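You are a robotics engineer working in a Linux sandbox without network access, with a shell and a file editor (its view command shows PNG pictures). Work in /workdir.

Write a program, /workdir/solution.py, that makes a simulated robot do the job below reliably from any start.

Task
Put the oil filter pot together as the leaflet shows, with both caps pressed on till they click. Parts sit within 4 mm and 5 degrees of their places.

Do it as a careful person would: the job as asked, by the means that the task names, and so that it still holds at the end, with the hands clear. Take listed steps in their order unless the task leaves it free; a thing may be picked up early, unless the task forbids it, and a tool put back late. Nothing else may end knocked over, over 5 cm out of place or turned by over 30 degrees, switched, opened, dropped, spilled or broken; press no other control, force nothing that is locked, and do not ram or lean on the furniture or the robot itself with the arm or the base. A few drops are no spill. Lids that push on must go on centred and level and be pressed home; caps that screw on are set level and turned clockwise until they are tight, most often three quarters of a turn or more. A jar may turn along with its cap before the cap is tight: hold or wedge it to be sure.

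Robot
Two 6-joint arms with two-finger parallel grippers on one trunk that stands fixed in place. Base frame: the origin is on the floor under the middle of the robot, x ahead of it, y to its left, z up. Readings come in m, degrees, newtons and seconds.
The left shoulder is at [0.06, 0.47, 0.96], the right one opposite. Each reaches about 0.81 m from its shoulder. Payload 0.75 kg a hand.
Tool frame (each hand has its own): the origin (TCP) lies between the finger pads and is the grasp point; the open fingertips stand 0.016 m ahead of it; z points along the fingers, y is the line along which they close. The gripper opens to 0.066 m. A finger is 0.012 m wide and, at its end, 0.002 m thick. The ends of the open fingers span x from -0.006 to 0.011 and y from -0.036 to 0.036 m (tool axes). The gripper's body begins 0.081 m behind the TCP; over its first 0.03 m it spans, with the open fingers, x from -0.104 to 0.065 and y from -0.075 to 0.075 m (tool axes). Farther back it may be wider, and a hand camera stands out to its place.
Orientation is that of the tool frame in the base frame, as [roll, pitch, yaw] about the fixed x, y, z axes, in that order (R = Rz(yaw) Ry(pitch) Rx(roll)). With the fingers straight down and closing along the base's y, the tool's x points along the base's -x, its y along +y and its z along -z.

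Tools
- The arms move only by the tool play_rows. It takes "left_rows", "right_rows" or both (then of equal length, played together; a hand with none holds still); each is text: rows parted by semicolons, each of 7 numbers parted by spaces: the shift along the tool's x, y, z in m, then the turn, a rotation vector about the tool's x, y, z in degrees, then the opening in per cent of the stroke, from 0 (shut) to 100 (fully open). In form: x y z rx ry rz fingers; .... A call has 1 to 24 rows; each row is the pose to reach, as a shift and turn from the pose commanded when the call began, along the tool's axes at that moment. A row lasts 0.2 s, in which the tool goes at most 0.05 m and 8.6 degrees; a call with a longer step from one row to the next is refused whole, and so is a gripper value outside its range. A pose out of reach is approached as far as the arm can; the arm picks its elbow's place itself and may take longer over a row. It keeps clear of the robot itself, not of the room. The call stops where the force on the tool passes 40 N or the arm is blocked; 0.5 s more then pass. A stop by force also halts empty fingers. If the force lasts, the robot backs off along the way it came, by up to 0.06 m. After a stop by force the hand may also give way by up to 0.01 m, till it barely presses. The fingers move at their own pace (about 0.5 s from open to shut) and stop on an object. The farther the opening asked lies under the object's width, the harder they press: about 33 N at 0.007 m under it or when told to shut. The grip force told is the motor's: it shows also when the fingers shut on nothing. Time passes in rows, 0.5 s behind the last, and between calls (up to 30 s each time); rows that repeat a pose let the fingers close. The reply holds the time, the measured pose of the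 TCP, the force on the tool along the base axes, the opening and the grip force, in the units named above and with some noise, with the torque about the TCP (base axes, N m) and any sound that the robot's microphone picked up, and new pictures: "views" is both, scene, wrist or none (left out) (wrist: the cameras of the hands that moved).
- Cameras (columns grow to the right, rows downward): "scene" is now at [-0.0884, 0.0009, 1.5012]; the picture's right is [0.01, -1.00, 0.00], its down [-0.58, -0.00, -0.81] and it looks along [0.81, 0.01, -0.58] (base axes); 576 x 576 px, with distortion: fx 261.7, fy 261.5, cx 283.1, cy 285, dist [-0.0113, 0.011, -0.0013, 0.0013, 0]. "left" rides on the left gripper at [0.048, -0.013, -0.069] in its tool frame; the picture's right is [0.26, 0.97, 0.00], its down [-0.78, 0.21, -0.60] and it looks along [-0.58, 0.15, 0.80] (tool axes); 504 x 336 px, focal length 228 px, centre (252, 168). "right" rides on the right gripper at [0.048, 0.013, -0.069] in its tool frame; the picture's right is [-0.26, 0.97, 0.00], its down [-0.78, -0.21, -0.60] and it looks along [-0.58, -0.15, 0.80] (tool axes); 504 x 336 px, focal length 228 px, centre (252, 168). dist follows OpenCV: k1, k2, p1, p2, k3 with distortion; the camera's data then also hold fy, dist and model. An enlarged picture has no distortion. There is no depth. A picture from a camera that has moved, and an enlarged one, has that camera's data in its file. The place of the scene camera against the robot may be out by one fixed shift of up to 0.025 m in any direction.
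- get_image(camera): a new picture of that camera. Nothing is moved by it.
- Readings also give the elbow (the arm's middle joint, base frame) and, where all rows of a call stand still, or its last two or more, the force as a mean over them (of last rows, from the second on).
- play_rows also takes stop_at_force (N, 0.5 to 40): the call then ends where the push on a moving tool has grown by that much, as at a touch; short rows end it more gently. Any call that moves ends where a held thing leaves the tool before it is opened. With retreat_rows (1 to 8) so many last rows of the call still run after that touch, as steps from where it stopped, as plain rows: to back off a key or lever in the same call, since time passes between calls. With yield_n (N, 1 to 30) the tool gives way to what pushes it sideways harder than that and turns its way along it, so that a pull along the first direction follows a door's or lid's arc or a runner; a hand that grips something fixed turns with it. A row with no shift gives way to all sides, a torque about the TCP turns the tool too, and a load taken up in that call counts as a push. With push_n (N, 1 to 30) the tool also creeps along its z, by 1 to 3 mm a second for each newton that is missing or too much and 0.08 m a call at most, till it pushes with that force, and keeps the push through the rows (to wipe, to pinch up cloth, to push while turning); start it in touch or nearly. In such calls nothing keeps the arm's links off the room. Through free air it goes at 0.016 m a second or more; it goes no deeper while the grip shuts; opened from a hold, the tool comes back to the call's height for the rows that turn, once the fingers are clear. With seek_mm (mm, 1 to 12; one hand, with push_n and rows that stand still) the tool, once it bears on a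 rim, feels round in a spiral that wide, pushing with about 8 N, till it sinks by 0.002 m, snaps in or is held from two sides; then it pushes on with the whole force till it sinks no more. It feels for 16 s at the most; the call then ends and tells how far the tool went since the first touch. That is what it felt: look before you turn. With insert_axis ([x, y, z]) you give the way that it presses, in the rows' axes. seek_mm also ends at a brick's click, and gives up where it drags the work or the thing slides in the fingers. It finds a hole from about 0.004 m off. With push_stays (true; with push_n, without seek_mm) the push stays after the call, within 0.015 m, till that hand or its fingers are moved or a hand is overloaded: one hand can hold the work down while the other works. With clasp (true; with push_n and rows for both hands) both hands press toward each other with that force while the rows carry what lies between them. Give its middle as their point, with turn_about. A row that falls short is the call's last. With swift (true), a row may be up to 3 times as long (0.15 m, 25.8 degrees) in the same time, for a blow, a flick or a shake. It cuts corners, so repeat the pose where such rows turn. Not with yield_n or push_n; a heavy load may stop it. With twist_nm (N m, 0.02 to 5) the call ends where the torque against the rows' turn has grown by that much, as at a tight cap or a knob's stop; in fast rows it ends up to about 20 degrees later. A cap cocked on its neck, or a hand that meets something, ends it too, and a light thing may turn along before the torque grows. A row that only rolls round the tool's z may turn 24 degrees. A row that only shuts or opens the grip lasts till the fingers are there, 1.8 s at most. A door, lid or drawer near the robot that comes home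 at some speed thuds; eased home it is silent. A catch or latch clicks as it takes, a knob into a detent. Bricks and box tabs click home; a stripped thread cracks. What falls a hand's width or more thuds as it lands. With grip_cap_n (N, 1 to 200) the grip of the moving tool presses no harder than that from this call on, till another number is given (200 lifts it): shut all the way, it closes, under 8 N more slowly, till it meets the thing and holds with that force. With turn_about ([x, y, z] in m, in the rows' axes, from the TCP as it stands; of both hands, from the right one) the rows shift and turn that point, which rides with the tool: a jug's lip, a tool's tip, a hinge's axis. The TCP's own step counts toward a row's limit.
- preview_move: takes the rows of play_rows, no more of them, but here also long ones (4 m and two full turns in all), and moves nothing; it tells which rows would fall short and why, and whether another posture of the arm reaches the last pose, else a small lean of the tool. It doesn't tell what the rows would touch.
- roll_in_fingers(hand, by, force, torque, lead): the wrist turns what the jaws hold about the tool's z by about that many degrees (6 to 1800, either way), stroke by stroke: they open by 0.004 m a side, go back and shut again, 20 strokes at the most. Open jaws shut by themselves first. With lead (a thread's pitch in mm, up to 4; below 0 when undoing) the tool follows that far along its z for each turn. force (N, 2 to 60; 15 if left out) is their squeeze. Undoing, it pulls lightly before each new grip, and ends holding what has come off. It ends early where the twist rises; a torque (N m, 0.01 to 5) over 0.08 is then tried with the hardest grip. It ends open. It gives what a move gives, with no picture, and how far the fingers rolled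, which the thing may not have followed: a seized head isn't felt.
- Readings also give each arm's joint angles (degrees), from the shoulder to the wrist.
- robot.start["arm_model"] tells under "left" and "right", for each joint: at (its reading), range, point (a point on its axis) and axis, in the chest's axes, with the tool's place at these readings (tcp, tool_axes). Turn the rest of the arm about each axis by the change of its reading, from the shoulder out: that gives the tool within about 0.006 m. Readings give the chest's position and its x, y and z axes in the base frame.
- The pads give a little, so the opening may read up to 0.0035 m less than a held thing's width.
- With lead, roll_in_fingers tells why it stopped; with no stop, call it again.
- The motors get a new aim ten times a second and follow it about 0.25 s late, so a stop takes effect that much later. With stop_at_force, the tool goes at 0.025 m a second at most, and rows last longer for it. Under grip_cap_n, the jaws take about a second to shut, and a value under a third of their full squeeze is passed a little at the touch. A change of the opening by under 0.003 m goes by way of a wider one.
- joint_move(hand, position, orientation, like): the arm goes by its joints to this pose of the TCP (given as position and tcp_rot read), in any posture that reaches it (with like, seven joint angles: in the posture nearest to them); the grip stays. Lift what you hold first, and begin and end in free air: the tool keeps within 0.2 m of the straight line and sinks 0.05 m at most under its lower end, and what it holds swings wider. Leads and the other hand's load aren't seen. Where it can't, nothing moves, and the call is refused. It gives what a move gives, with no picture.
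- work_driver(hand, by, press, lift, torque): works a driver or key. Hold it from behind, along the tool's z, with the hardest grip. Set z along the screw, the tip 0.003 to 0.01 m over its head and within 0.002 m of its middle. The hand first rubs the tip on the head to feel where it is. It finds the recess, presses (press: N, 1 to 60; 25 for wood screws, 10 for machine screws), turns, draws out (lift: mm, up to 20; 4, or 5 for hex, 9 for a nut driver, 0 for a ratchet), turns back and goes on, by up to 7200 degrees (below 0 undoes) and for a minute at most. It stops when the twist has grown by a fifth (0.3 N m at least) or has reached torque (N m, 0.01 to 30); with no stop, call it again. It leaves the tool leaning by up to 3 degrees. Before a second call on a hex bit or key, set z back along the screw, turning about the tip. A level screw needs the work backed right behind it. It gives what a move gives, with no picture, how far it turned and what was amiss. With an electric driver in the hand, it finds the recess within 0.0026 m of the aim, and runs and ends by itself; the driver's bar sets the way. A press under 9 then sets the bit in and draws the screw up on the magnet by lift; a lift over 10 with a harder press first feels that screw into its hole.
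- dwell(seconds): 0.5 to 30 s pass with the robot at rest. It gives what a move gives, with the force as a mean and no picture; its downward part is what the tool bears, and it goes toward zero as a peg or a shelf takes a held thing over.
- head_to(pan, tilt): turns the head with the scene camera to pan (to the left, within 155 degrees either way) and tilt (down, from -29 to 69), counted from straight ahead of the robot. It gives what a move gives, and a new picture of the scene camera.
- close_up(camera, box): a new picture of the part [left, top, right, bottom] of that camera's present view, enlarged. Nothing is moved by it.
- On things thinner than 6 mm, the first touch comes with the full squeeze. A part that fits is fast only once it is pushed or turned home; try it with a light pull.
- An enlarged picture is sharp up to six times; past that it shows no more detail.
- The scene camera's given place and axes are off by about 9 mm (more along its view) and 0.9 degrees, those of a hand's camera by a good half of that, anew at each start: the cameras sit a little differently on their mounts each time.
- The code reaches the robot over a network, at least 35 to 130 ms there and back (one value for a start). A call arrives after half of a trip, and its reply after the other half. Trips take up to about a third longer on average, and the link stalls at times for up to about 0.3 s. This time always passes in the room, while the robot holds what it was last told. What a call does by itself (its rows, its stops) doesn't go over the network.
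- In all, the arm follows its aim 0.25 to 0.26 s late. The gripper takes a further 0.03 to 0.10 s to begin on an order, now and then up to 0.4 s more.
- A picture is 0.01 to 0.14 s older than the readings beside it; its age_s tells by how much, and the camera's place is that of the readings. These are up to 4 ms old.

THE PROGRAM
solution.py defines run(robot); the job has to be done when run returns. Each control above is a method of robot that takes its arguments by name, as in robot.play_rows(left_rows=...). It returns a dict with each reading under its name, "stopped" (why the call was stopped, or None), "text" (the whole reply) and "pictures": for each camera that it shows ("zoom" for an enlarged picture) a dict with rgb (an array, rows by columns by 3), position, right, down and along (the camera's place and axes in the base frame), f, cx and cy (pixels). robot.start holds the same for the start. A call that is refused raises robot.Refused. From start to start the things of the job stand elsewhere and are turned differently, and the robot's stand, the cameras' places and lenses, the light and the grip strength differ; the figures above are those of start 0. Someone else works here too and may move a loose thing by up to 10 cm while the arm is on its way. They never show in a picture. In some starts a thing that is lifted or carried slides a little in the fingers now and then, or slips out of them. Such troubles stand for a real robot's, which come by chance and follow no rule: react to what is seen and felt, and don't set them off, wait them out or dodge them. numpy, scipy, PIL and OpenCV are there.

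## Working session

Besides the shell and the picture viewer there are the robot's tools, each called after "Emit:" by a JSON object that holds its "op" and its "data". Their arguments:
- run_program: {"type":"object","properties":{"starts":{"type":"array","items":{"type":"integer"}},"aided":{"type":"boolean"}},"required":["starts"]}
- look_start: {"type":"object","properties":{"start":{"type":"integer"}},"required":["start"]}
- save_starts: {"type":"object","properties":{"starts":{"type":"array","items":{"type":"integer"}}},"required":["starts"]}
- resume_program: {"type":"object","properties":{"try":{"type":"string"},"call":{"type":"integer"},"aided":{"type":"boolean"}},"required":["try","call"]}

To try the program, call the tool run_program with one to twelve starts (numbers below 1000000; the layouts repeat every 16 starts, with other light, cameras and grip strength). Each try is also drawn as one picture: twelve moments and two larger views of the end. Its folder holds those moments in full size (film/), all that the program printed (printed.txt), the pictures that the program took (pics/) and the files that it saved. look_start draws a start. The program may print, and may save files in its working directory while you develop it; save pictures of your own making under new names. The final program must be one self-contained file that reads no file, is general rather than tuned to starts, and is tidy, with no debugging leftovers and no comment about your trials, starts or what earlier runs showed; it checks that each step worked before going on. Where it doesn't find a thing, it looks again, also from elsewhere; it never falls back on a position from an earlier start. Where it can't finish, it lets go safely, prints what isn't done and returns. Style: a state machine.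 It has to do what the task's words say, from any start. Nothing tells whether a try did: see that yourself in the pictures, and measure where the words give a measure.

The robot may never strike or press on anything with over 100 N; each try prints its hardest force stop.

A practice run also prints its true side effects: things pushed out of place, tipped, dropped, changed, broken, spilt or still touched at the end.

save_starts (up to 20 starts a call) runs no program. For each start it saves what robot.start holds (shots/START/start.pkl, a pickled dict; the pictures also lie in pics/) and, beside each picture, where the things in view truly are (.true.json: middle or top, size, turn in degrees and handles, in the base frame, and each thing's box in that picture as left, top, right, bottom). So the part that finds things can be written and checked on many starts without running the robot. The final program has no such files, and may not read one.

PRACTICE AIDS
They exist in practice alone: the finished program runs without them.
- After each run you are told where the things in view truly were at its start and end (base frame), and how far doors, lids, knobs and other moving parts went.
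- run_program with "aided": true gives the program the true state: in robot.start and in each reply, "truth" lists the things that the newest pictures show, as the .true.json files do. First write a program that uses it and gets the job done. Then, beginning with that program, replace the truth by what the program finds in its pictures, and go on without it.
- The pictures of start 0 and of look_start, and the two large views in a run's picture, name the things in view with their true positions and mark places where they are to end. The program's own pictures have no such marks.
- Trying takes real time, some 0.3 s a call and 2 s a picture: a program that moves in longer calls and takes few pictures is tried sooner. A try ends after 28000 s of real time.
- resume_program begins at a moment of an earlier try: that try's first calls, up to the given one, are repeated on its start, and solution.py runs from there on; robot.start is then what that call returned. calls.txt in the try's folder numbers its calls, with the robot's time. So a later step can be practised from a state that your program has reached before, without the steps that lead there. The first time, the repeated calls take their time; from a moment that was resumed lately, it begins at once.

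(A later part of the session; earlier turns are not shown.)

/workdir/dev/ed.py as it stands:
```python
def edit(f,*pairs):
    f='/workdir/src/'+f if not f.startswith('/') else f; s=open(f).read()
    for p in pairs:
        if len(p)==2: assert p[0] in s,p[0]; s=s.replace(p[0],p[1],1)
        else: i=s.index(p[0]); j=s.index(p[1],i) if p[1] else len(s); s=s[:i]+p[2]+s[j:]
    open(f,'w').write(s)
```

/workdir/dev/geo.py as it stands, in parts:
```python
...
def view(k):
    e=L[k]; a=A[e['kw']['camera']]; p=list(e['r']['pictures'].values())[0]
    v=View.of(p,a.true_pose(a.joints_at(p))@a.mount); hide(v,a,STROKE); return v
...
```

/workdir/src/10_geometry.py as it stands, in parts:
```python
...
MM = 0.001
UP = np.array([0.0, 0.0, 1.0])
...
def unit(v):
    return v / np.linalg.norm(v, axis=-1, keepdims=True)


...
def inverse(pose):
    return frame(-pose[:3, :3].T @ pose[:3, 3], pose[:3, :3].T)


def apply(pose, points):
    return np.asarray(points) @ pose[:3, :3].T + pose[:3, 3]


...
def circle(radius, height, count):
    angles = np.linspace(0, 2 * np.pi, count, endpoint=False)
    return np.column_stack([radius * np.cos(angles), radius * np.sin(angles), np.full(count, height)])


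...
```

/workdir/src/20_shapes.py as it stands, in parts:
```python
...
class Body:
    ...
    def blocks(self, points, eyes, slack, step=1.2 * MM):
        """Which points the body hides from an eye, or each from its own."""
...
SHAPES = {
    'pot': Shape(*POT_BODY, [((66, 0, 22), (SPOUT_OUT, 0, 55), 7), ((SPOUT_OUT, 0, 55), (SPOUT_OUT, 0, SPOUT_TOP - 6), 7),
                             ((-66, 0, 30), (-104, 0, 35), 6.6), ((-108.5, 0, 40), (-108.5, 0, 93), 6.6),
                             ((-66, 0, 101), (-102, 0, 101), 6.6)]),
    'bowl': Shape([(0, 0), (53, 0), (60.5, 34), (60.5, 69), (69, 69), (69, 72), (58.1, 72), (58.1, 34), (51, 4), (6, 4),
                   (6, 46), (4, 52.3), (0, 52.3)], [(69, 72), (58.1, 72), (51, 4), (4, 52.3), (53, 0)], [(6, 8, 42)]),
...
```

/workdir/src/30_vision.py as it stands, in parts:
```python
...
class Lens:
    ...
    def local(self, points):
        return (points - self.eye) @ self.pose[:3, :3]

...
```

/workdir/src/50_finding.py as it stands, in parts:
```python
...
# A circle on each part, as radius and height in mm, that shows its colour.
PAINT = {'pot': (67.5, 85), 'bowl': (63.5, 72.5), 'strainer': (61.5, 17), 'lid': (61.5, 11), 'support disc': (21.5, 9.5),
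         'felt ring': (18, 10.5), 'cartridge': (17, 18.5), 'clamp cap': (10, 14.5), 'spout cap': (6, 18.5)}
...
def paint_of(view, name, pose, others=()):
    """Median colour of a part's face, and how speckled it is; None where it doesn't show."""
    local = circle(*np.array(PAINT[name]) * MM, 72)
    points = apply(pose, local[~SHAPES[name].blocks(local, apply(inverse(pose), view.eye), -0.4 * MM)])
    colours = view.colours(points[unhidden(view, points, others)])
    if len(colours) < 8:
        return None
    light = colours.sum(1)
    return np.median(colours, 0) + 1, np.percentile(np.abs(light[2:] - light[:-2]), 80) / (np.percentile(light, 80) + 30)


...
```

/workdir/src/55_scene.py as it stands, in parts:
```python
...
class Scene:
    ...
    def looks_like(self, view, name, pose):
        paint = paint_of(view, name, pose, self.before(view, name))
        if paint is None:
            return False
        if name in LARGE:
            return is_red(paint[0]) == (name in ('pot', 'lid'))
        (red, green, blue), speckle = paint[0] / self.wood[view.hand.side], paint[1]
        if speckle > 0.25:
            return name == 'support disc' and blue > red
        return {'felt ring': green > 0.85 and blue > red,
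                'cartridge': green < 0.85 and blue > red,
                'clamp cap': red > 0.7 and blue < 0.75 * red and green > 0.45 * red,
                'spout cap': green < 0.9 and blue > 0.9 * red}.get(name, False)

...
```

```bash
cd /workdir && sed -n 290,520p src/80_job.py; cat dev/mk.sh dev/devrun.py dev/why.py dev/off.py dev/sk.py
```

```text
            if separation(tool, hand.pose)[0] > 0.002:
                self.travel(hand, tool)
            view = self.look(hand)
            fits = [fit for fit in scene.recognise(view, shown)
                    if all(other != name or level_distance(fit.pose, pose) > 0.012 for other, pose in self.refuted)]
            for fit in fits[:2]:
                found = self.look_closely(hand, shown, fit.pose)
                if found is not None:
                    scene.put(name, found @ frame(-UP * home_height(shown) * MM) if name == 'pot' else found)
                    if name == 'pot':
                        self.check_spout(hand, view)
                    return State.CHOOSE
        if self.refuted:
            self.refuted.clear()
            return State.SEARCH
        if not self.link.holds:
            raise Trouble(f"the {name} isn't to be found")
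        self.plan = plan_set_aside(scene, self.plan)
        return State.SET_DOWN

    def approach(self):
        """Bring the open hand over the part, and check that the part lies as was thought."""
        plan, scene = self.plan, self.scene
        hand, name = plan.hand, plan.name
        hand.opening = STROKE
        self.travel(hand, backed_off(plan.tool_for(plan.start), name), plan.tool_for(plan.start))
        found = self.look_closely(hand, name, plan.start)
        if found is None:
            scene.lost.add(name)
            self.face(hand, rim_points(name, plan.start, 1), raised(hand.pose, 0.08))
            found = self.look_closely(hand, name, plan.start)
        if found is None:
            self.refuted.append((name, plan.start))
            return State.SEARCH
        scene.put(name, found)
        distance, angle = separation(found, plan.start)
        if distance > 0.008 or angle > 6:
            return State.CHOOSE
        plan.start, pick = found, plan.tool_for(found)
        if separation(hand.pose, backed_off(pick, name))[0] > 0.02:
            self.travel(hand, backed_off(pick, name), pick)
        return State.GRASP

    def grasp(self):
        """Go down round the part, grip it, and lift it."""
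        plan = self.plan
        hand, name, handling, pick = plan.hand, plan.name, HANDLING[plan.name], plan.tool_for(plan.start)
        hand.opening = handling.opening * MM
        hand.settle(backed_off(pick, name, 0.8), 2 * MM, 3)
        hand.slide(backed_off(pick, name, 0.5))
        stopped = hand.slide(raised(pick, 0.003), 0.025, stop_at_force=12)
        if not stopped or separation(hand.pose, pick)[0] < 0.008:
            hand.settle(pick, 1.2 * MM, 3)
            hand.grip(handling.width * MM)
        note('down', bool(stopped), ((hand.pose - pick)[:3, 3] * 1000).round(1), hand.gap, hand.holding)
        if not hand.holding:
            hand.open(handling.opening * MM)
            hand.slide(backed_off(pick, name))
            return self.lose(name)
        centred = plan.in_hand[1, 3]
        plan.in_hand = inverse(hand.pose) @ plan.start
        plan.in_hand[1, 3] = centred
        seated = name in SEATS and level_distance(plan.start, seat_pose(self.scene.poses['pot'], name)) < 0.03
        top = seat_pose(self.scene.poses['pot'], name, self.seat.entry + HEADROOM)[2, 3] if seated else 0
        hand.slide(raised(hand.pose, max(0.025, top - plan.start[2, 3])))
        return State.CARRY if plan.final else State.SET_DOWN

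    def set_down(self):
        """Put the part down on the board."""
        plan = self.plan
        hand, down = plan.hand, plan.tool_for(plan.goal)
        self.travel(hand, raised(down, 0.025), down)
        hand.slide(raised(down, 0.012))
        stopped = hand.slide(raised(down, -0.004), 0.025, stop_at_force=7)
        note('set down', bool(stopped), ((hand.pose - down)[:3, 3] * 1000).round(1), hand.gap)
        self.scene.put(plan.name, shifted(plan.goal, (plan.part - plan.goal)[:3, 3] * [1, 1, 0]))
        hand.open(HANDLING[plan.name].opening * MM)
        hand.slide(backed_off(hand.pose, plan.name))
        if plan.name == 'pot':
            self.count('pot moved')
            return self.lose('pot')
        return State.CHOOSE

    def carry(self):
        """Bring the part over its seat. The other hand looks on where the part hides its seat or has little play."""
        plan, pot = self.plan, self.scene.poses['pot']
        self.host = seat_pose(pot, plan.name, home_height(self.seat.host))
        self.watching, self.seat_sighting, self.link.sounds = [plan.hand], [], []
        down = plan.tool_for(plan.goal)
        waiting = [raised(down, (self.seat.entry + HEADROOM + extra - self.height_of(plan.goal)) * MM) for extra in (12, 6, 0)]
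        self.travel(plan.hand, next((tool for tool in waiting if plan.hand.leeway(tool) > 0), waiting[-1]), down)
        if plan.name in LARGE or self.seat.play < 3:
            self.call_observer()
        return State.ALIGN

    def align(self):
        """Measure how the part lies in the hand and over its seat, and correct till it is level and centred just above."""
        plan, seat, hand = self.plan, self.seat, self.plan.hand
        for turn_ in range(6):
            part, host_seen = self.measure(plan.part, 0.004 if turn_ else 0.009)
            if part is None or not (host_seen or turn_):
                return self.unseen(part)
            slid = separation(part, plan.part)
            plan.in_hand = inverse(hand.pose) @ part
            if slid[0] > 0.008 or slid[1] > 8:
                return State.CHOOSE
            (off, tilt), above = self.misfit_of(part), self.height_of(part) - seat.entry
            if above < 11 and off < seat.play * (0.4 + 0.1 * turn_) and tilt < 2.5 + turn_ / 2:
                return State.INSERT
            if above > 10 or off > 5 or tilt > 2.5:
                for height in (13, 6):
                    hand.slide(self.over_seat(seat.entry + height))
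            for _ in range(6):
                if self.misfit_of(plan.part)[0] < 0.3 * seat.play:
                    break
                hand.nudge(plan.part[:3, 3], 0.8 * self.offset_of(plan.part))
                note('nudged', (self.offset_of(plan.part) * 1000).round(1), round(self.height_of(plan.part), 1))
        hand.slide(self.over_seat(seat.entry + HEADROOM))
        return State.ALIGN

    def unseen(self, part):
        """What to do when the held part, or else its seat, didn't show."""
        plan = self.plan
        if len(self.watching) == 1:
            self.call_observer()
            return State.ALIGN
        if part is not None:
            return self.lose('pot')
        self.plan = plan_relay(self.scene, self.scene, plan.name, [plan.hold]) or plan_set_aside(self.scene, plan)
        return State.SET_DOWN

    def insert(self):
        """Lower the part onto its seat, and feel that it goes on."""
        plan, seat, hand = self.plan, self.seat, self.plan.hand
        depth = self.height_of(plan.goal) if seat.release else seat.home - 3
        for _ in range(3):
            stopped = hand.slide(shifted(hand.pose, self.on_axis(depth) - plan.part[:3, 3]), 0.02, stop_at_force=7)
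            note('inserted', bool(stopped), round(self.height_of(plan.part), 1), round(depth, 1), self.link.readings[hand.side + '_ft_force'], (self.offset_of(plan.part) * 1000).round(1), self.link.clicked)
            if not stopped or not seat.home + 3 < self.height_of(plan.part) < seat.entry - 3:
                break
        if self.height_of(plan.part) > max(seat.entry - 3.5, depth + 4):
            hand.slide(raised(hand.pose, (seat.entry + 12 - self.height_of(plan.part)) * MM))
            return State.ALIGN
        return State.PRESS if plan.name in CAPS else State.RELEASE

    def press(self):
        """Press a cap, harder and harder, till it clicks."""
        plan, seat, hand = self.plan, self.seat, self.plan.hand
        for force in (9, 12, 15, 18, 22):
            if self.link.clicked or self.height_of(plan.part) < seat.home - 4:
                break
            hand.push(-UP, force, 1.6)
            note('push', force, round(self.height_of(plan.part), 1), self.link.readings[hand.side + '_ft_force'], (self.offset_of(plan.part) * 1000).round(1), self.link.clicked)
        hand.push(-UP, 2, 1.6)
        note('eased', round(self.height_of(plan.part), 1), self.link.readings[hand.side + '_ft_force'], self.link.clicked)
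        if self.link.clicked:
            return State.RELEASE
        hand.slide(raised(hand.pose, (seat.entry + HEADROOM - self.height_of(plan.part)) * MM))
        return State.ALIGN

    def release(self):
        """Let go, and rise clear of the part."""
        plan, hand = self.plan, self.plan.hand
        hand.open(HANDLING[plan.name].opening * MM)
        hand.slide(raised(hand.pose, (self.seat.entry + HEADROOM + 10 - self.height_of(plan.part)) * MM))
        return State.INSPECT

    def inspect(self):
        """Check that the part sits in its place. One that lies amiss is picked up again."""
        plan, seat, scene = self.plan, self.seat, self.scene
        home = frame(self.on_axis(seat.home), self.host[:3, :3])
        scene.put(plan.name, home)
        plan.hand.open()
        part, _ = self.measure(home, 0.005)
        if part is None:
            self.watching, self.seat_sighting = [plan.hand], []
            self.face(plan.hand, rim_points(plan.name, home, 1), raised(plan.hand.pose, 0.05))
            part, _ = self.measure(home, 0.009)
        if part is None:
            sits = plan.name in CAPS and self.link.clicked
        else:
            (off, tilt), high = self.misfit_of(part), self.height_of(part) - seat.home
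            sits = off < 4 and high < 8 and tilt < 8 if plan.name in SMALL else off < 8 and high < 2.8 and tilt < 2.2
            sits &= self.link.clicked or plan.name not in CAPS
            scene.put(plan.name, part)
        note('SITS', plan.name, sits, self.link.clicked)
        if not sits:
            return self.lose(plan.name) if part is None else State.CHOOSE
        if seat.host != 'spout':
            scene.put('pot', shifted(scene.poses['pot'], (self.on_axis(0) - scene.place('pot')) * [1, 1, 0]))
        scene.fit(plan.name)
        return State.CHOOSE

    def recover(self):
        """After a part has slipped out: see whether it fell into place, else look for it below where it was lost."""
        plan, scene = self.plan, self.scene
        hand, part = plan.hand, plan.part
        note('DROPPED', plan.name, (part[:3, 3] * 1000).round(), self.link.readings['stopped'], self.link.sounds)
        hand.open(HANDLING[plan.name].opening * MM)
        if plan.final and level_distance(part, plan.goal) < 0.015:
            hand.slide(raised(hand.pose, max(self.seat.entry + HEADROOM + 10 - self.height_of(part), 0) * MM))
            return State.INSPECT
        hand.slide(raised(hand.pose, 0.03))
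        scene.put(plan.name, frame((*part[:2, 3], BOARD_Z)))
        return self.lose(plan.name)

    def give_up(self):
        """Put down what a hand still holds."""
        if self.link.holds:
            self.plan = plan_set_aside(self.scene, self.plan)
            self.set_down()
        return State.WITHDRAW

    def withdraw(self):
        """Take the hands clear, and tell what isn't done."""
        if self.scene.pending:
            print('Not done:', ', '.join(self.scene.pending) + ' not in place.')
        else:
            print('Done: all parts are in place, and both caps have clicked.')
        for hand in self.hands if self.scene.board is not None else ():
            if not hand.holding:
                self.go(hand, stance(*PARKED[hand.side]))
        return State.DONE


def run(robot):
    job, state = Job(robot), State.CALIBRATE
    while state is not State.DONE:
        state = job.step(state)
#!/bin/bash
# usage: mk.sh [-r RUN CALL [STATE]] [extra.py ...]
cd /workdir; : > /tmp/resume.py
if [ "$1" = "-r" ]; then python3 - "$2" "$3" > /tmp/resume.py <<'P'
import sys,glob,pickle,base64
S=pickle.load(open(glob.glob(f'/workdir/runs/{sys.argv[1]}*')[0]+'/snaps.pkl','rb'))
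c,_,st=sys.argv[2].partition(':')
s=[s for s in S if s[0]==int(c) and (not st or s[1]==st)][0]; print('RESUME = %r'%base64.b64encode(pickle.dumps(s))); print('resume',s[:2],file=sys.stderr)
P
shift 3; fi
cat src/*.py "$@" /tmp/resume.py dev/devrun.py > solution.py; python3 -c "import ast;ast.parse(open('solution.py').read())"


# ---- development wrapper (not part of the final program)
import pickle as _pickle, base64 as _b64, time as _time, traceback as _tb
np.set_printoptions(suppress=True, linewidth=200, legacy='1.25')
class Recorder:
    def __init__(s, robot):
        s._r = robot; s.start = robot.start; s.Refused = robot.Refused; s.log = []; s.truth = {}; s.tag = None; s.notes = []; s.snaps = []; s.sketches = []
        s._note('start', {}, robot.start)
    def _note(s, name, kw, r):
        r = dict(r); r['pictures'] = {c: {**{k: v for k, v in p.items() if k != 'rgb'}, 'png': cv2.imencode('.png', p['rgb'])[1]} for c, p in (r.get('pictures') or {}).items()}
        s.log.append(dict(name=name, kw=kw, r=r, tag=s.tag))
        if r.get('heard'): note('HEARD', r['heard'])
        for k in r:
            if 'reach' in k: note('REACH', k, r[k])
    def __getattr__(s, name):
        def call(**kw):
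            r = getattr(s._r, name)(**kw); s._note(name, kw, r); return r
        return call
    def save(s):
        _pickle.dump(s.log, open('log.pkl', 'wb')); _pickle.dump(s.snaps, open('snaps.pkl', 'wb')); _pickle.dump(s.sketches, open('sketches.pkl', 'wb'))
        open('notes.txt', 'w').write('\n'.join(s.notes) + '\n')
_rec = None
_first = 0
def note(*a):
    if _rec: _rec.notes.append('%d ' % (len(_rec.log) - 1 + _first) + ' '.join(map(str, a)))
def sketch(view, name, fit, others):
    p = visible_outline(view, BODIES[name], others)(fit.pose)[0]
    _rec.sketches.append((len(_rec.log) - 1, name, view.project(apply(fit.pose, p)), fit.pose, view.pose))
def _freeze(x):
    if isinstance(x, Hand): return ('hand', x.side)
    if isinstance(x, Plan): return ('plan', {k: _freeze(v) for k, v in vars(x).items()})
    if isinstance(x, list): return [_freeze(v) for v in x]
    if isinstance(x, Fit): return ('fit', vars(x))
    if isinstance(x, tuple): return ('tuple', [_freeze(v) for v in x])
    if isinstance(x, Counter): return ('counter', {(str(k[0]), k[1]): v for k, v in x.items()})
    if isinstance(x, Exception): return str(x)
    return x
def _thaw(x, job):
    if isinstance(x, list): return [_thaw(v, job) for v in x]
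    if isinstance(x, tuple) and x and isinstance(x[0], str):
        if x[0] == 'fit': return Fit(**x[1])
        if x[0] == 'tuple': return tuple(_thaw(v, job) for v in x[1])
        if x[0] == 'hand': return next(h for h in job.hands if h.side == x[1])
        if x[0] == 'plan': return Plan(**{k: _thaw(v, job) for k, v in x[1].items()})
        if x[0] == 'counter': return Counter({(State[k[0][6:]] if k[0].startswith('State.') else k[0], k[1]): v for k, v in x[1].items()})
    return x
def _snap(job):
    return _pickle.dumps(dict(job={k: _freeze(v) for k, v in vars(job).items() if k not in ('hands', 'scene', 'link')},
        scene={k: v for k, v in vars(job.scene).items() if k not in ('hands', 'surveyed')}, link=dict(sounds=job.link.sounds, holds=job.link.holds),
        hands=[{k: v for k, v in vars(h).items() if k != 'link'} for h in job.hands]))
def _restore(robot, blob):
    d = _pickle.loads(blob); start = robot.start
    robot.start = {**start, 'pictures': {s: dict(position=[0, 0, 0], right=[1, 0, 0], down=[0, 1, 0], along=[0, 0, 1]) for s in ('left', 'right')}}
    job = Job(robot)
    for h, v in zip(job.hands, d['hands']): vars(h).update(v)
    vars(job.scene).update(d['scene']); vars(job.link).update(d['link']); vars(job).update({k: _thaw(v, job) for k, v in d['job'].items()})
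    return job
def run(robot):
    global _rec, _first
    _rec = Recorder(robot); t0 = _time.time()
    try:
        if 'RESUME' in globals():
            _first, state, blob, readings = _pickle.loads(_b64.b64decode(RESUME)); state = State[state]
            if 'left_position' not in _rec.start: _rec.start = {**readings, **_rec.start}
            job = _restore(_rec, blob)
        else: job, state = Job(_rec), State.CALIBRATE
        while state is not State.DONE:
            _rec.tag = state.name; _rec.snaps.append((len(_rec.log) - 1 + _first, state.name, _snap(job), {k: v for k, v in job.link.readings.items() if k != 'pictures'}))
            note('==', state.name, '%.0fs cpu %.0f' % (_time.time() - t0, _time.process_time()))
            if 'STOP' in globals() and STOP(job, state): break
            state = job.step(state)
        note('END', job.trouble)
    except Exception:
        note(_tb.format_exc()); raise
    finally: _rec.save()
# why.py RUN CALL NAME [near]: why a part was or wasn't recognised
from off import *
job,v=at(sys.argv[1],int(sys.argv[2])); S=job.scene; n=sys.argv[3]
old=Scene.accepts
def acc(s,view,name,fit):
    p=paint_of(view,name,fit.pose,s.before(view,name)); r=old(s,view,name,fit)
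    print('  ',fit.pose[:3,3].round(3),round(tilt_of(fit.pose),1),view.project(fit.pose[:3,3]).round(),'%.2f %.2f %.2f'%(fit.support,fit.least,fit.seen),p and ((p[0]/s.wood[view.hand.side]).round(2),round(p[1],2)),r); return r
Scene.accepts=acc
print(S.place(n) if n in S.poses else None)
if len(sys.argv)>4: print(S.pinpoint(v,n,S.poses[n]))
else: S.recognise(v,n)
# offline: rebuild the job at a snapshot and the view of a call
from lib import *
exec(open('/workdir/dev/devrun.py').read().split('def run(robot)')[0])
def note(*a): print(*a)
def sketch(*a): pass
class Stub:
    pass
def at(run,call):
    d=glob.glob(f'/workdir/runs/{run}*')[0]; L=load(run); S=_pickle.load(open(d+'/snaps.pkl','rb')); first=S[0][0]
    s=[s for s in S if s[0]<call][-1]; r=Stub(); r.start=[e['r'] for e in L[:call-first+1] if 'left_position' in e['r']][-1]
    job=_restore(r,s[2]); e=L[call-first]; view=None
    if e['r']['pictures']:
        h=[h for h in job.hands if h.side==e['kw']['camera']][0]
        view=h.view_of(list(e['r']['pictures'].values())[0]); view.bystanders=job.scene.partner(h).bodies
    return job,view
# sk.py RUN FROM TO [cols width]: pictures of a run with the fitted outlines
from lib import *
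d=glob.glob(f'/workdir/runs/{sys.argv[1]}*')[0]; L=load(sys.argv[1]); K=pickle.load(open(d+'/sketches.pkl','rb')); first=pickle.load(open(d+'/snaps.pkl','rb'))[0][0]
ims=[]; pick=[int(x) for x in sys.argv[2].split(',')] if ',' in sys.argv[2] else range(int(sys.argv[2]),int(sys.argv[3])+1)
for i,e in enumerate(L):
    if i+first in pick and i:
        for p in e['r']['pictures'].values():
            im=cv2.resize(p['rgb'],None,fx=2,fy=2,interpolation=cv2.INTER_CUBIC)
            for n,k in enumerate([k for k in K if k[0]==i]):
                for u in (k[2]+.5)*2-.5: cv2.circle(im,(int(u[0]*16),int(u[1]*16)),26,[(0,255,0),(0,255,255),(255,0,255)][n%3],-1,cv2.LINE_AA,4)
            cv2.putText(im,f"{i+first} {e['kw']['camera']} {e['tag']}",(5,36),0,1.2,(255,255,0),3); ims.append(im)
cols=int(sys.argv[4]) if len(sys.argv)>4 else 4
sv('/tmp/a.png',tile(ims,cols,int(sys.argv[5]) if len(sys.argv)>5 else 450)); print(len(ims))
```

```bash
cd /workdir/dev && export OMP_NUM_THREADS=1 OPENBLAS_NUM_THREADS=1; cat ../runs/019_start1/notes.txt | head -90; python3 sk.py 019 20 50 5 380
```

```text
0 == CALIBRATE 0s cpu 1
6 == SURVEY 27s cpu 1
25 spout 90 0.86 -0.1
25 votes support disc 2 1.13
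25 votes felt ring 5 1.21
25 votes cartridge 9 0.66
25 votes clamp cap 2 1.46
25 votes spout cap 9 0.88
25 {'strainer': [423.0, -204.0, 926.0], 'pot': [463.0, 21.0, 926.0], 'bowl': [388.0, 443.0, 926.0], 'lid': [442.0, -403.0, 926.0], 'support disc': [361.0, 181.0, 928.0], 'felt ring': [531.0, 342.0, 929.0], 'cartridge': [538.0, 434.0, 926.0], 'clamp cap': [533.0, 213.0, 926.0], 'spout cap': [570.0, 134.0, 913.0]} set()
25 == CHOOSE 123s cpu 27
25 PLAN pot left False 2.1 lean 25 [408.  46. 926.]
25 == APPROACH 128s cpu 32
25 go left 1 3
28 closely left pot False
28 face left 0.82 1.0
28 go left 1 2
30 closely left pot [-5.8 -2.5 -0.9 -0.2  0.7]
30 go left 1 3
31 == GRASP 184s cpu 33
37 down False [-0.4  0.8  0.3] 0.0028 True
38 == SET_DOWN 206s cpu 33
38 go left 1 3
41 set down False [-2.6 -2.3  0.7] 0.0028
43 == CHOOSE 231s cpu 33
43 == SEARCH 231s cpu 33
43 search pot left 0.72 0.86 [0.44 0.03 1.05]
43 go left 1 21
45 search pot right 0.72 0.85 [0.44 0.02 1.05]
45 go right 1 3
48 closely right pot [-0.5 -0.4 -0.1 -0.   0.1]
48 face right 0.32 0.64
48 go left 1 3
49 go right 1 21
51 spout 88 0.32 -0.01
51 == CHOOSE 269s cpu 38
51 PLAN bowl left True 3.8 lean 20 [409.  43. 982.]
51 == APPROACH 270s cpu 39
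51 go left 1 9
53 closely left bowl [-0.8  0.9  1.9 -0.7 -0.3]
53 == GRASP 281s cpu 39
58 down False [-0.4  0.2 -1.5] 0.0112 True
59 == CARRY 298s cpu 39
59 go left 2 9
60 face right 0.41 0.73
60 go right 1 21
61 == ALIGN 313s cpu 39
62    left bowl sup 0.88 0.85 seen 0.35 [-0.1 -0.1 -0.5 -0.2 -0. ]
62    left pot sup 0.00 0.00 seen 0.00 [0. 0. 0. 0. 0.]
63    right bowl sup 0.77 0.70 seen 0.75 [3.5 1.4 2.1 0.3 0.1]
63    right pot sup 0.75 0.66 seen 0.63 [-1.   0.   1.2 -0.2  0.4]
63 measured [0, 0, 1] [-7.3  1.9  0. ] 146.5 1.3
66    left bowl sup 0.85 0.82 seen 0.35 [ 0.2  0.1  0.2 -0.2 -0. ]
66    left pot sup 0.00 0.00 seen 0.00 [0. 0. 0. 0. 0.]
67    right bowl sup 0.78 0.68 seen 0.75 [3.6 1.3 2.7 0.3 0.1]
67    right pot sup 0.73 0.66 seen 0.60 [2.9 2.2 2.8 0.2 0.2]
67 measured [0, 0, 1] [-0.2  1.  -0. ] 132.0 0.2
67 Traceback (most recent call last):
  File "solution.py", line 2300, in run
    _rec.tag = state.name; _rec.snaps.append((len(_rec.log) - 1 + _first, state.name, _snap(job), {k: v for k, v in job.link.readings.items() if k != 'pictures'}))
                                                                                      ~~~~~^^^^^
  File "solution.py", line 2280, in _snap
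    return _pickle.dumps(dict(job={k: _freeze(v) for k, v in vars(job).items() if k not in ('hands', 'scene', 'link')},
           ~~~~~~~~~~~~~^^^^^^^^^^^^^^^^^^^^^^^^^^^^^^^^^^^^^^^^^^^^^^^^^^^^^^^^^^^^^^^^^^^^^^^^^^^^^^^^^^^^^^^^^^^^^^^
        scene={k: v for k, v in vars(job.scene).items() if k not in ('hands', 'surveyed')}, link=dict(sounds=job.link.sounds, holds=job.link.holds),
        ^^^^^^^^^^^^^^^^^^^^^^^^^^^^^^^^^^^^^^^^^^^^^^^^^^^^^^^^^^^^^^^^^^^^^^^^^^^^^^^^^^^^^^^^^^^^^^^^^^^^^^^^^^^^^^^^^^^^^^^^^^^^^^^^^^^^^^^^^^^^
        hands=[{k: v for k, v in vars(h).items() if k != 'link'} for h in job.hands]))
        ^^^^^^^^^^^^^^^^^^^^^^^^^^^^^^^^^^^^^^^^^^^^^^^^^^^^^^^^^^^^^^^^^^^^^^^^^^^^^^
_pickle.PicklingError: Can't pickle <class '<run_path>.Fit'>: import of module '<run_path>' failed

8
```

View /tmp/a.png

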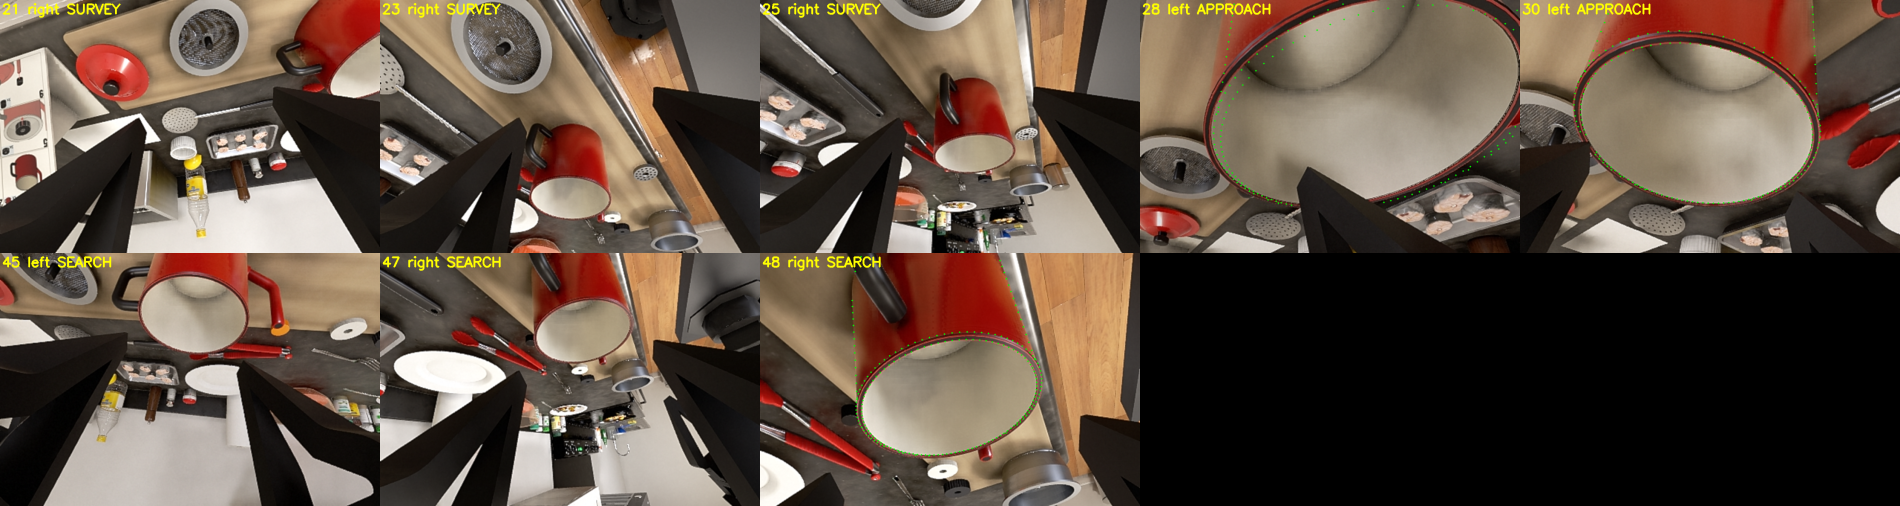

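```bash
cd /workdir/dev && export OMP_NUM_THREADS=1 OPENBLAS_NUM_THREADS=1; python3 - <<'P'
from ed import edit
edit('50_finding.py', ("""    local = circle(*np.array(PAINT[name]) * MM, 72)
    points = apply(pose, local[~SHAPES[name].blocks(local, apply(inverse(pose), view.eye), -0.4 * MM)])
""", """    local, eye = circle(*np.array(PAINT[name]) * MM, 72), apply(inverse(pose), view.eye)
    faces = unit(local * [1, 1, 0]) if name == 'pot' else UP
    points = apply(pose, local[~SHAPES[name].blocks(local, eye, -0.4 * MM) & ((unit(eye - local) * faces).sum(1) > 0.2)])
"""), ("'pot': (67.5, 85)", "'pot': (66, 90)"))
edit('55_scene.py', ("""        if paint is None:
            return False
""", """        if paint is None:
            return name == 'pot'
"""))
P
python3 why.py 019 28 pot near; python3 why.py 019 45 pot; cat s8.py; python3 s8.py 008_start0 017 019
```

```text
[0.46342447 0.02073213 0.926     ]
   [0.456 0.022 0.925] 1.2 [236.   9.] 0.58 0.50 0.64 None True
   [0.456 0.022 0.925] 1.1 [235.  11.] 0.64 0.55 0.63 None True
   [0.458 0.017 0.926] 1.1 [232.  20.] 0.61 0.59 0.65 None True
[[ 0.00007642 -0.99987685  0.01569325  0.4563494 ]
 [ 0.99995258 -0.00007642 -0.00973863  0.02155536]
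 [ 0.00973863  0.01569325  0.99982943  0.9249529 ]
 [ 0.          0.          0.          1.        ]]
[0.40702888 0.04032464 0.926     ]
   [0.403 0.04  0.925] 0.3 [268.  10.] 0.58 0.51 0.86 (array([1.13, 0.62, 0.58]), 0.24) True
   [ 0.701 -0.021  0.912] 2.2 [239. 135.] 0.22 0.11 1.00 (array([1.37, 1.37, 1.57]), 0.45) False
   [ 0.553 -0.079  0.927] 0.4 [198.  95.] 0.26 0.12 0.70 (array([0.35, 0.37, 0.4 ]), 0.46) False
   [ 0.651 -0.134  0.915] 0.6 [187. 120.] 0.33 0.13 0.64 (array([0.49, 0.52, 0.62]), 0.46) False
   [0.605 0.084 0.916] 4.5 [287. 116.] 0.32 0.22 0.74 (array([0.67, 0.28, 0.32]), 0.32) False
from s6 import *
for run in sys.argv[1:]:
    t0=time.time(); S,V,T=sets(run); print(run,'%.1f'%(time.time()-t0),[(n,((S.place(n)-T[n][:3,3])*1000).round()[:2]) for n in LARGE]); t0=time.time()
    for n in SMALL:
        S.find_small(V,n); ok=n in S.poses; print('  ',n,ok and (((S.place(n)-T[n][:3,3])*1000).round(),round(tilt_of(S.poses[n])),round(tilt_of(T[n]))))
    print('%.1f'%(time.time()-t0))
spout 90 1.01 -0.26
008_start0 26.0 [('pot', array([-3.,  4.])), ('bowl', array([-10.,   5.])), ('strainer', array([-1.,  5.])), ('lid', array([-0.,  6.]))]
votes support disc 3 1.01
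   support disc (array([-6.,  6.,  1.]), 1, 0)
votes felt ring 4 1.21
   felt ring (array([-8.,  3., -1.]), 19, 18)
votes cartridge 4 1.27
   cartridge (array([-8.,  1., -0.]), 2, 0)
votes clamp cap 3 1.07
   clamp cap (array([-3.,  8.,  0.]), 1, 0)
votes spout cap 4 1.02
   spout cap (array([-4.,  5., -0.]), 2, 0)
5.4
017 2.1 [('pot', array([ 4., -8.])), ('bowl', array([ 8., -9.])), ('strainer', array([ 3., -7.])), ('lid', array([ 1., -7.]))]
votes support disc 4 1.36
   support disc (array([  8., -10.,  -1.]), 2, 0)
votes felt ring 4 1.2
   felt ring (array([  8., -10.,  -1.]), 2, 0)
votes cartridge 4 1.14
   cartridge (array([  6., -10.,  -1.]), 1, 0)
votes clamp cap 4 1.22
   clamp cap (array([  6., -10.,   1.]), 2, 0)
votes spout cap 9 0.8
   spout cap (array([  5., -10.,  -1.]), 1, 0)
8.1
019 0.3 [('pot', array([3., 0.])), ('bowl', array([-2., -1.])), ('strainer', array([3., 1.])), ('lid', array([2., 2.]))]
votes support disc 2 1.13
   support disc (array([ 1., -2.,  2.]), 2, 0)
votes felt ring 5 1.21
   felt ring (array([1., 1., 3.]), 1, 0)
votes cartridge 9 0.66
   cartridge (array([-1.,  3., -0.]), 1, 0)
votes clamp cap 2 1.46
   clamp cap (array([ 0.,  2., -0.]), 2, 0)
votes spout cap 9 0.88
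   spout cap (array([ 2.,  1., -1.]), 2, 0)
8.6
```

```bash
cd /workdir/dev && ./mk.sh
```

```text
(no output)
```

Emit:
{"op": "run_program", "data": {"starts": [1]}}

```text
start 1: the program ran to its end; ended at 107 s after 48 calls; force stops 0; side effects: none; picture: runs/020_start1/film.png
truly, at the start (base frame, m): oil filter pot middle [0.46, 0.018, 0.988], turned -90.0 degrees; filter bowl middle [0.39, 0.444, 0.962], turned 106.0 degrees; support disc middle [0.36, 0.183, 0.93], turned -38.0 degrees; felt filter ring middle [0.53, 0.341, 0.931], turned -104.0 degrees; charcoal cartridge middle [0.539, 0.431, 0.935], turned -116.0 degrees; mesh strainer middle [0.42, -0.205, 0.941], turned -101.0 degrees; oil pot lid middle [0.44, -0.405, 0.951], turned -92.0 degrees; clamp cap middle [0.533, 0.211, 0.933], turned -34.0 degrees; spout cap middle [0.568, 0.133, 0.923], turned -140.0 degrees; oil pot leaflet middle [0.454, -0.705, 1.047], turned -90.0 degrees; oil pot board middle [0.445, 0.02, 0.92], turned -90.0 degrees; sheet of paper towel middle [0.655, -0.56, 0.914], its own corners [[0.58, -0.42, 0.914], [0.58, -0.7, 0.914], [0.73, -0.7, 0.914], [0.73, -0.42, 0.915]], 100% lying open
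truly, at the end (base frame, m): oil filter pot middle [0.464, 0.005, 0.988], turned -81.0 degrees; filter bowl middle [0.39, 0.444, 0.962], turned 106.0 degrees; support disc middle [0.36, 0.183, 0.93], turned -37.0 degrees; felt filter ring middle [0.53, 0.341, 0.931], turned -104.0 degrees; charcoal cartridge middle [0.539, 0.431, 0.935], turned -116.0 degrees; mesh strainer middle [0.42, -0.205, 0.941], turned -101.0 degrees; oil pot lid middle [0.44, -0.405, 0.951], turned -92.0 degrees; clamp cap middle [0.533, 0.211, 0.933], turned -34.0 degrees
truly, parts that move: utensil drawer slides from 0 (shut) to 380 (open) mm: 0 at the start, 0 to 0 on the way, 0 at the end; middle drawer slides from 0 (shut) to 380 (open) mm: 0 at the start, 0 to 0 on the way, 0 at the end
Trouble: the left hand finds no free way.
Not done: bowl, support disc, felt ring, cartridge, clamp cap, strainer, lid, spout cap not in place.
```

```bash
cd /workdir/dev && export OMP_NUM_THREADS=1 OPENBLAS_NUM_THREADS=1; cat ../runs/020_start1/notes.txt | head -90; tail -25 ../runs/020_start1/calls.txt | cut -c1-250; python3 sk.py 020 26 50 4 450
```

```text
0 == CALIBRATE 0s cpu 1
6 == SURVEY 19s cpu 1
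25 spout 90 0.87 -0.06
25 votes support disc 2 1.12
25 votes felt ring 5 1.22
25 votes cartridge 9 0.67
25 votes clamp cap 2 1.59
25 votes spout cap 9 0.92
25 {'strainer': [423.0, -202.0, 926.0], 'pot': [462.0, 22.0, 926.0], 'bowl': [387.0, 443.0, 926.0], 'lid': [443.0, -402.0, 926.0], 'support disc': [360.0, 182.0, 928.0], 'felt ring': [530.0, 343.0, 929.0], 'cartridge': [537.0, 434.0, 925.0], 'clamp cap': [532.0, 213.0, 926.0], 'spout cap': [568.0, 134.0, 914.0]} set()
25 == CHOOSE 120s cpu 39
25 PLAN pot left False 1.9 lean 25 [407.  46. 926.]
25 == APPROACH 127s cpu 46
25 go left 1 3
28 closely left pot [-4.7 -2.1 -2.6 -0.2  0.5]
28 == GRASP 184s cpu 47
34 down False [ 0.2 -0.5 -1.3] 0.0032 True
35 == SET_DOWN 200s cpu 47
35 go left 1 3
36 short None ht_joint angles: [36.0, 16.4, 0.0, 54.1, 10.8, 98.5, -41.2]
right_elbow: [0.175, -0.3869, 1.2309]
left joints allow a turn about the tool's z of: [140.0, -200.0]
chest position: [0.0001, -0.0003, 0.96]
chest axes: [[1.0, 0.0, -0.0001], [0.0, 1.0, 0.0], [0.0001, 0.0, 1.0]]
head pan, tilt: [4.9, 41.8]
36 go left 1 3
37 short stopped in row 3 (left hand): the arm was blocked; the commanded pose is now the measured one joints allow a turn about the tool's z of: [140.0, -200.0]
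chest position: [0.0001, -0.0003, 0.96]
chest axes: [[1.0, 0.0, 0.0], [0.0, 1.0, 0.0], [0.0, 0.0, 1.0]]
head pan, tilt: [4.9, 41.8]
stops so far: 1
stopped in row 3 (left hand): the arm was blocked; the commanded pose is now the measured one
38 go left 1 7
39 short None angles: [36.0, 16.4, 0.0, 54.1, 10.8, 98.5, -41.2]
right_elbow: [0.175, -0.3869, 1.2309]
left joints allow a turn about the tool's z of: [140.0, -200.0]
chest position: [0.0001, -0.0003, 0.96]
chest axes: [[1.0, 0.0, 0.0], [0.0, 1.0, 0.0], [0.0, 0.0, 1.0]]
head pan, tilt: [4.9, 41.8]
stops so far: 1
39 == GIVE_UP 215s cpu 47
39 go right 1 21
40 go left 1 3
41 short None 2.8, -43.1, 0.0, 94.7, -11.6, 64.8, 11.8]
right_elbow: [-0.0759, -0.5569, 1.2202]
left joints allow a turn about the tool's z of: [150.0, -190.0]
chest position: [0.0002, -0.0003, 0.96]
chest axes: [[1.0, 0.0, -0.0001], [0.0, 1.0, 0.0], [0.0001, 0.0, 1.0]]
head pan, tilt: [4.9, 41.8]
stops so far: 1
41 go left 1 10
44 set down False [-2.1 -0.9  2.8] 0.003
46 == WITHDRAW 238s cpu 47
46 go left 1 21
47 go right 1 21
48 END the left hand finds no free way
24 35.8 s play_rows
25 35.9 s get_image
26 71.4 s play_rows
27 73.8 s play_rows
28 73.8 s close_up
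29 75.4 s play_rows
30 76.6 s play_rows
31 77.8 s play_rows
32 80.3 s play_rows
33 81.5 s play_rows
34 82.5 s play_rows
35 83.8 s play_rows
36 85.3 s play_rows
37 86.6 s play_rows
38 88.4 s play_rows
39 89.6 s play_rows
40 93.2 s play_rows
41 94.9 s play_rows
42 96.1 s play_rows
43 97.3 s play_rows
44 98.4 s play_rows
45 99.5 s play_rows
46 101.4 s play_rows
47 106.2 s play_rows
48 107.5 s play_rows
1
```

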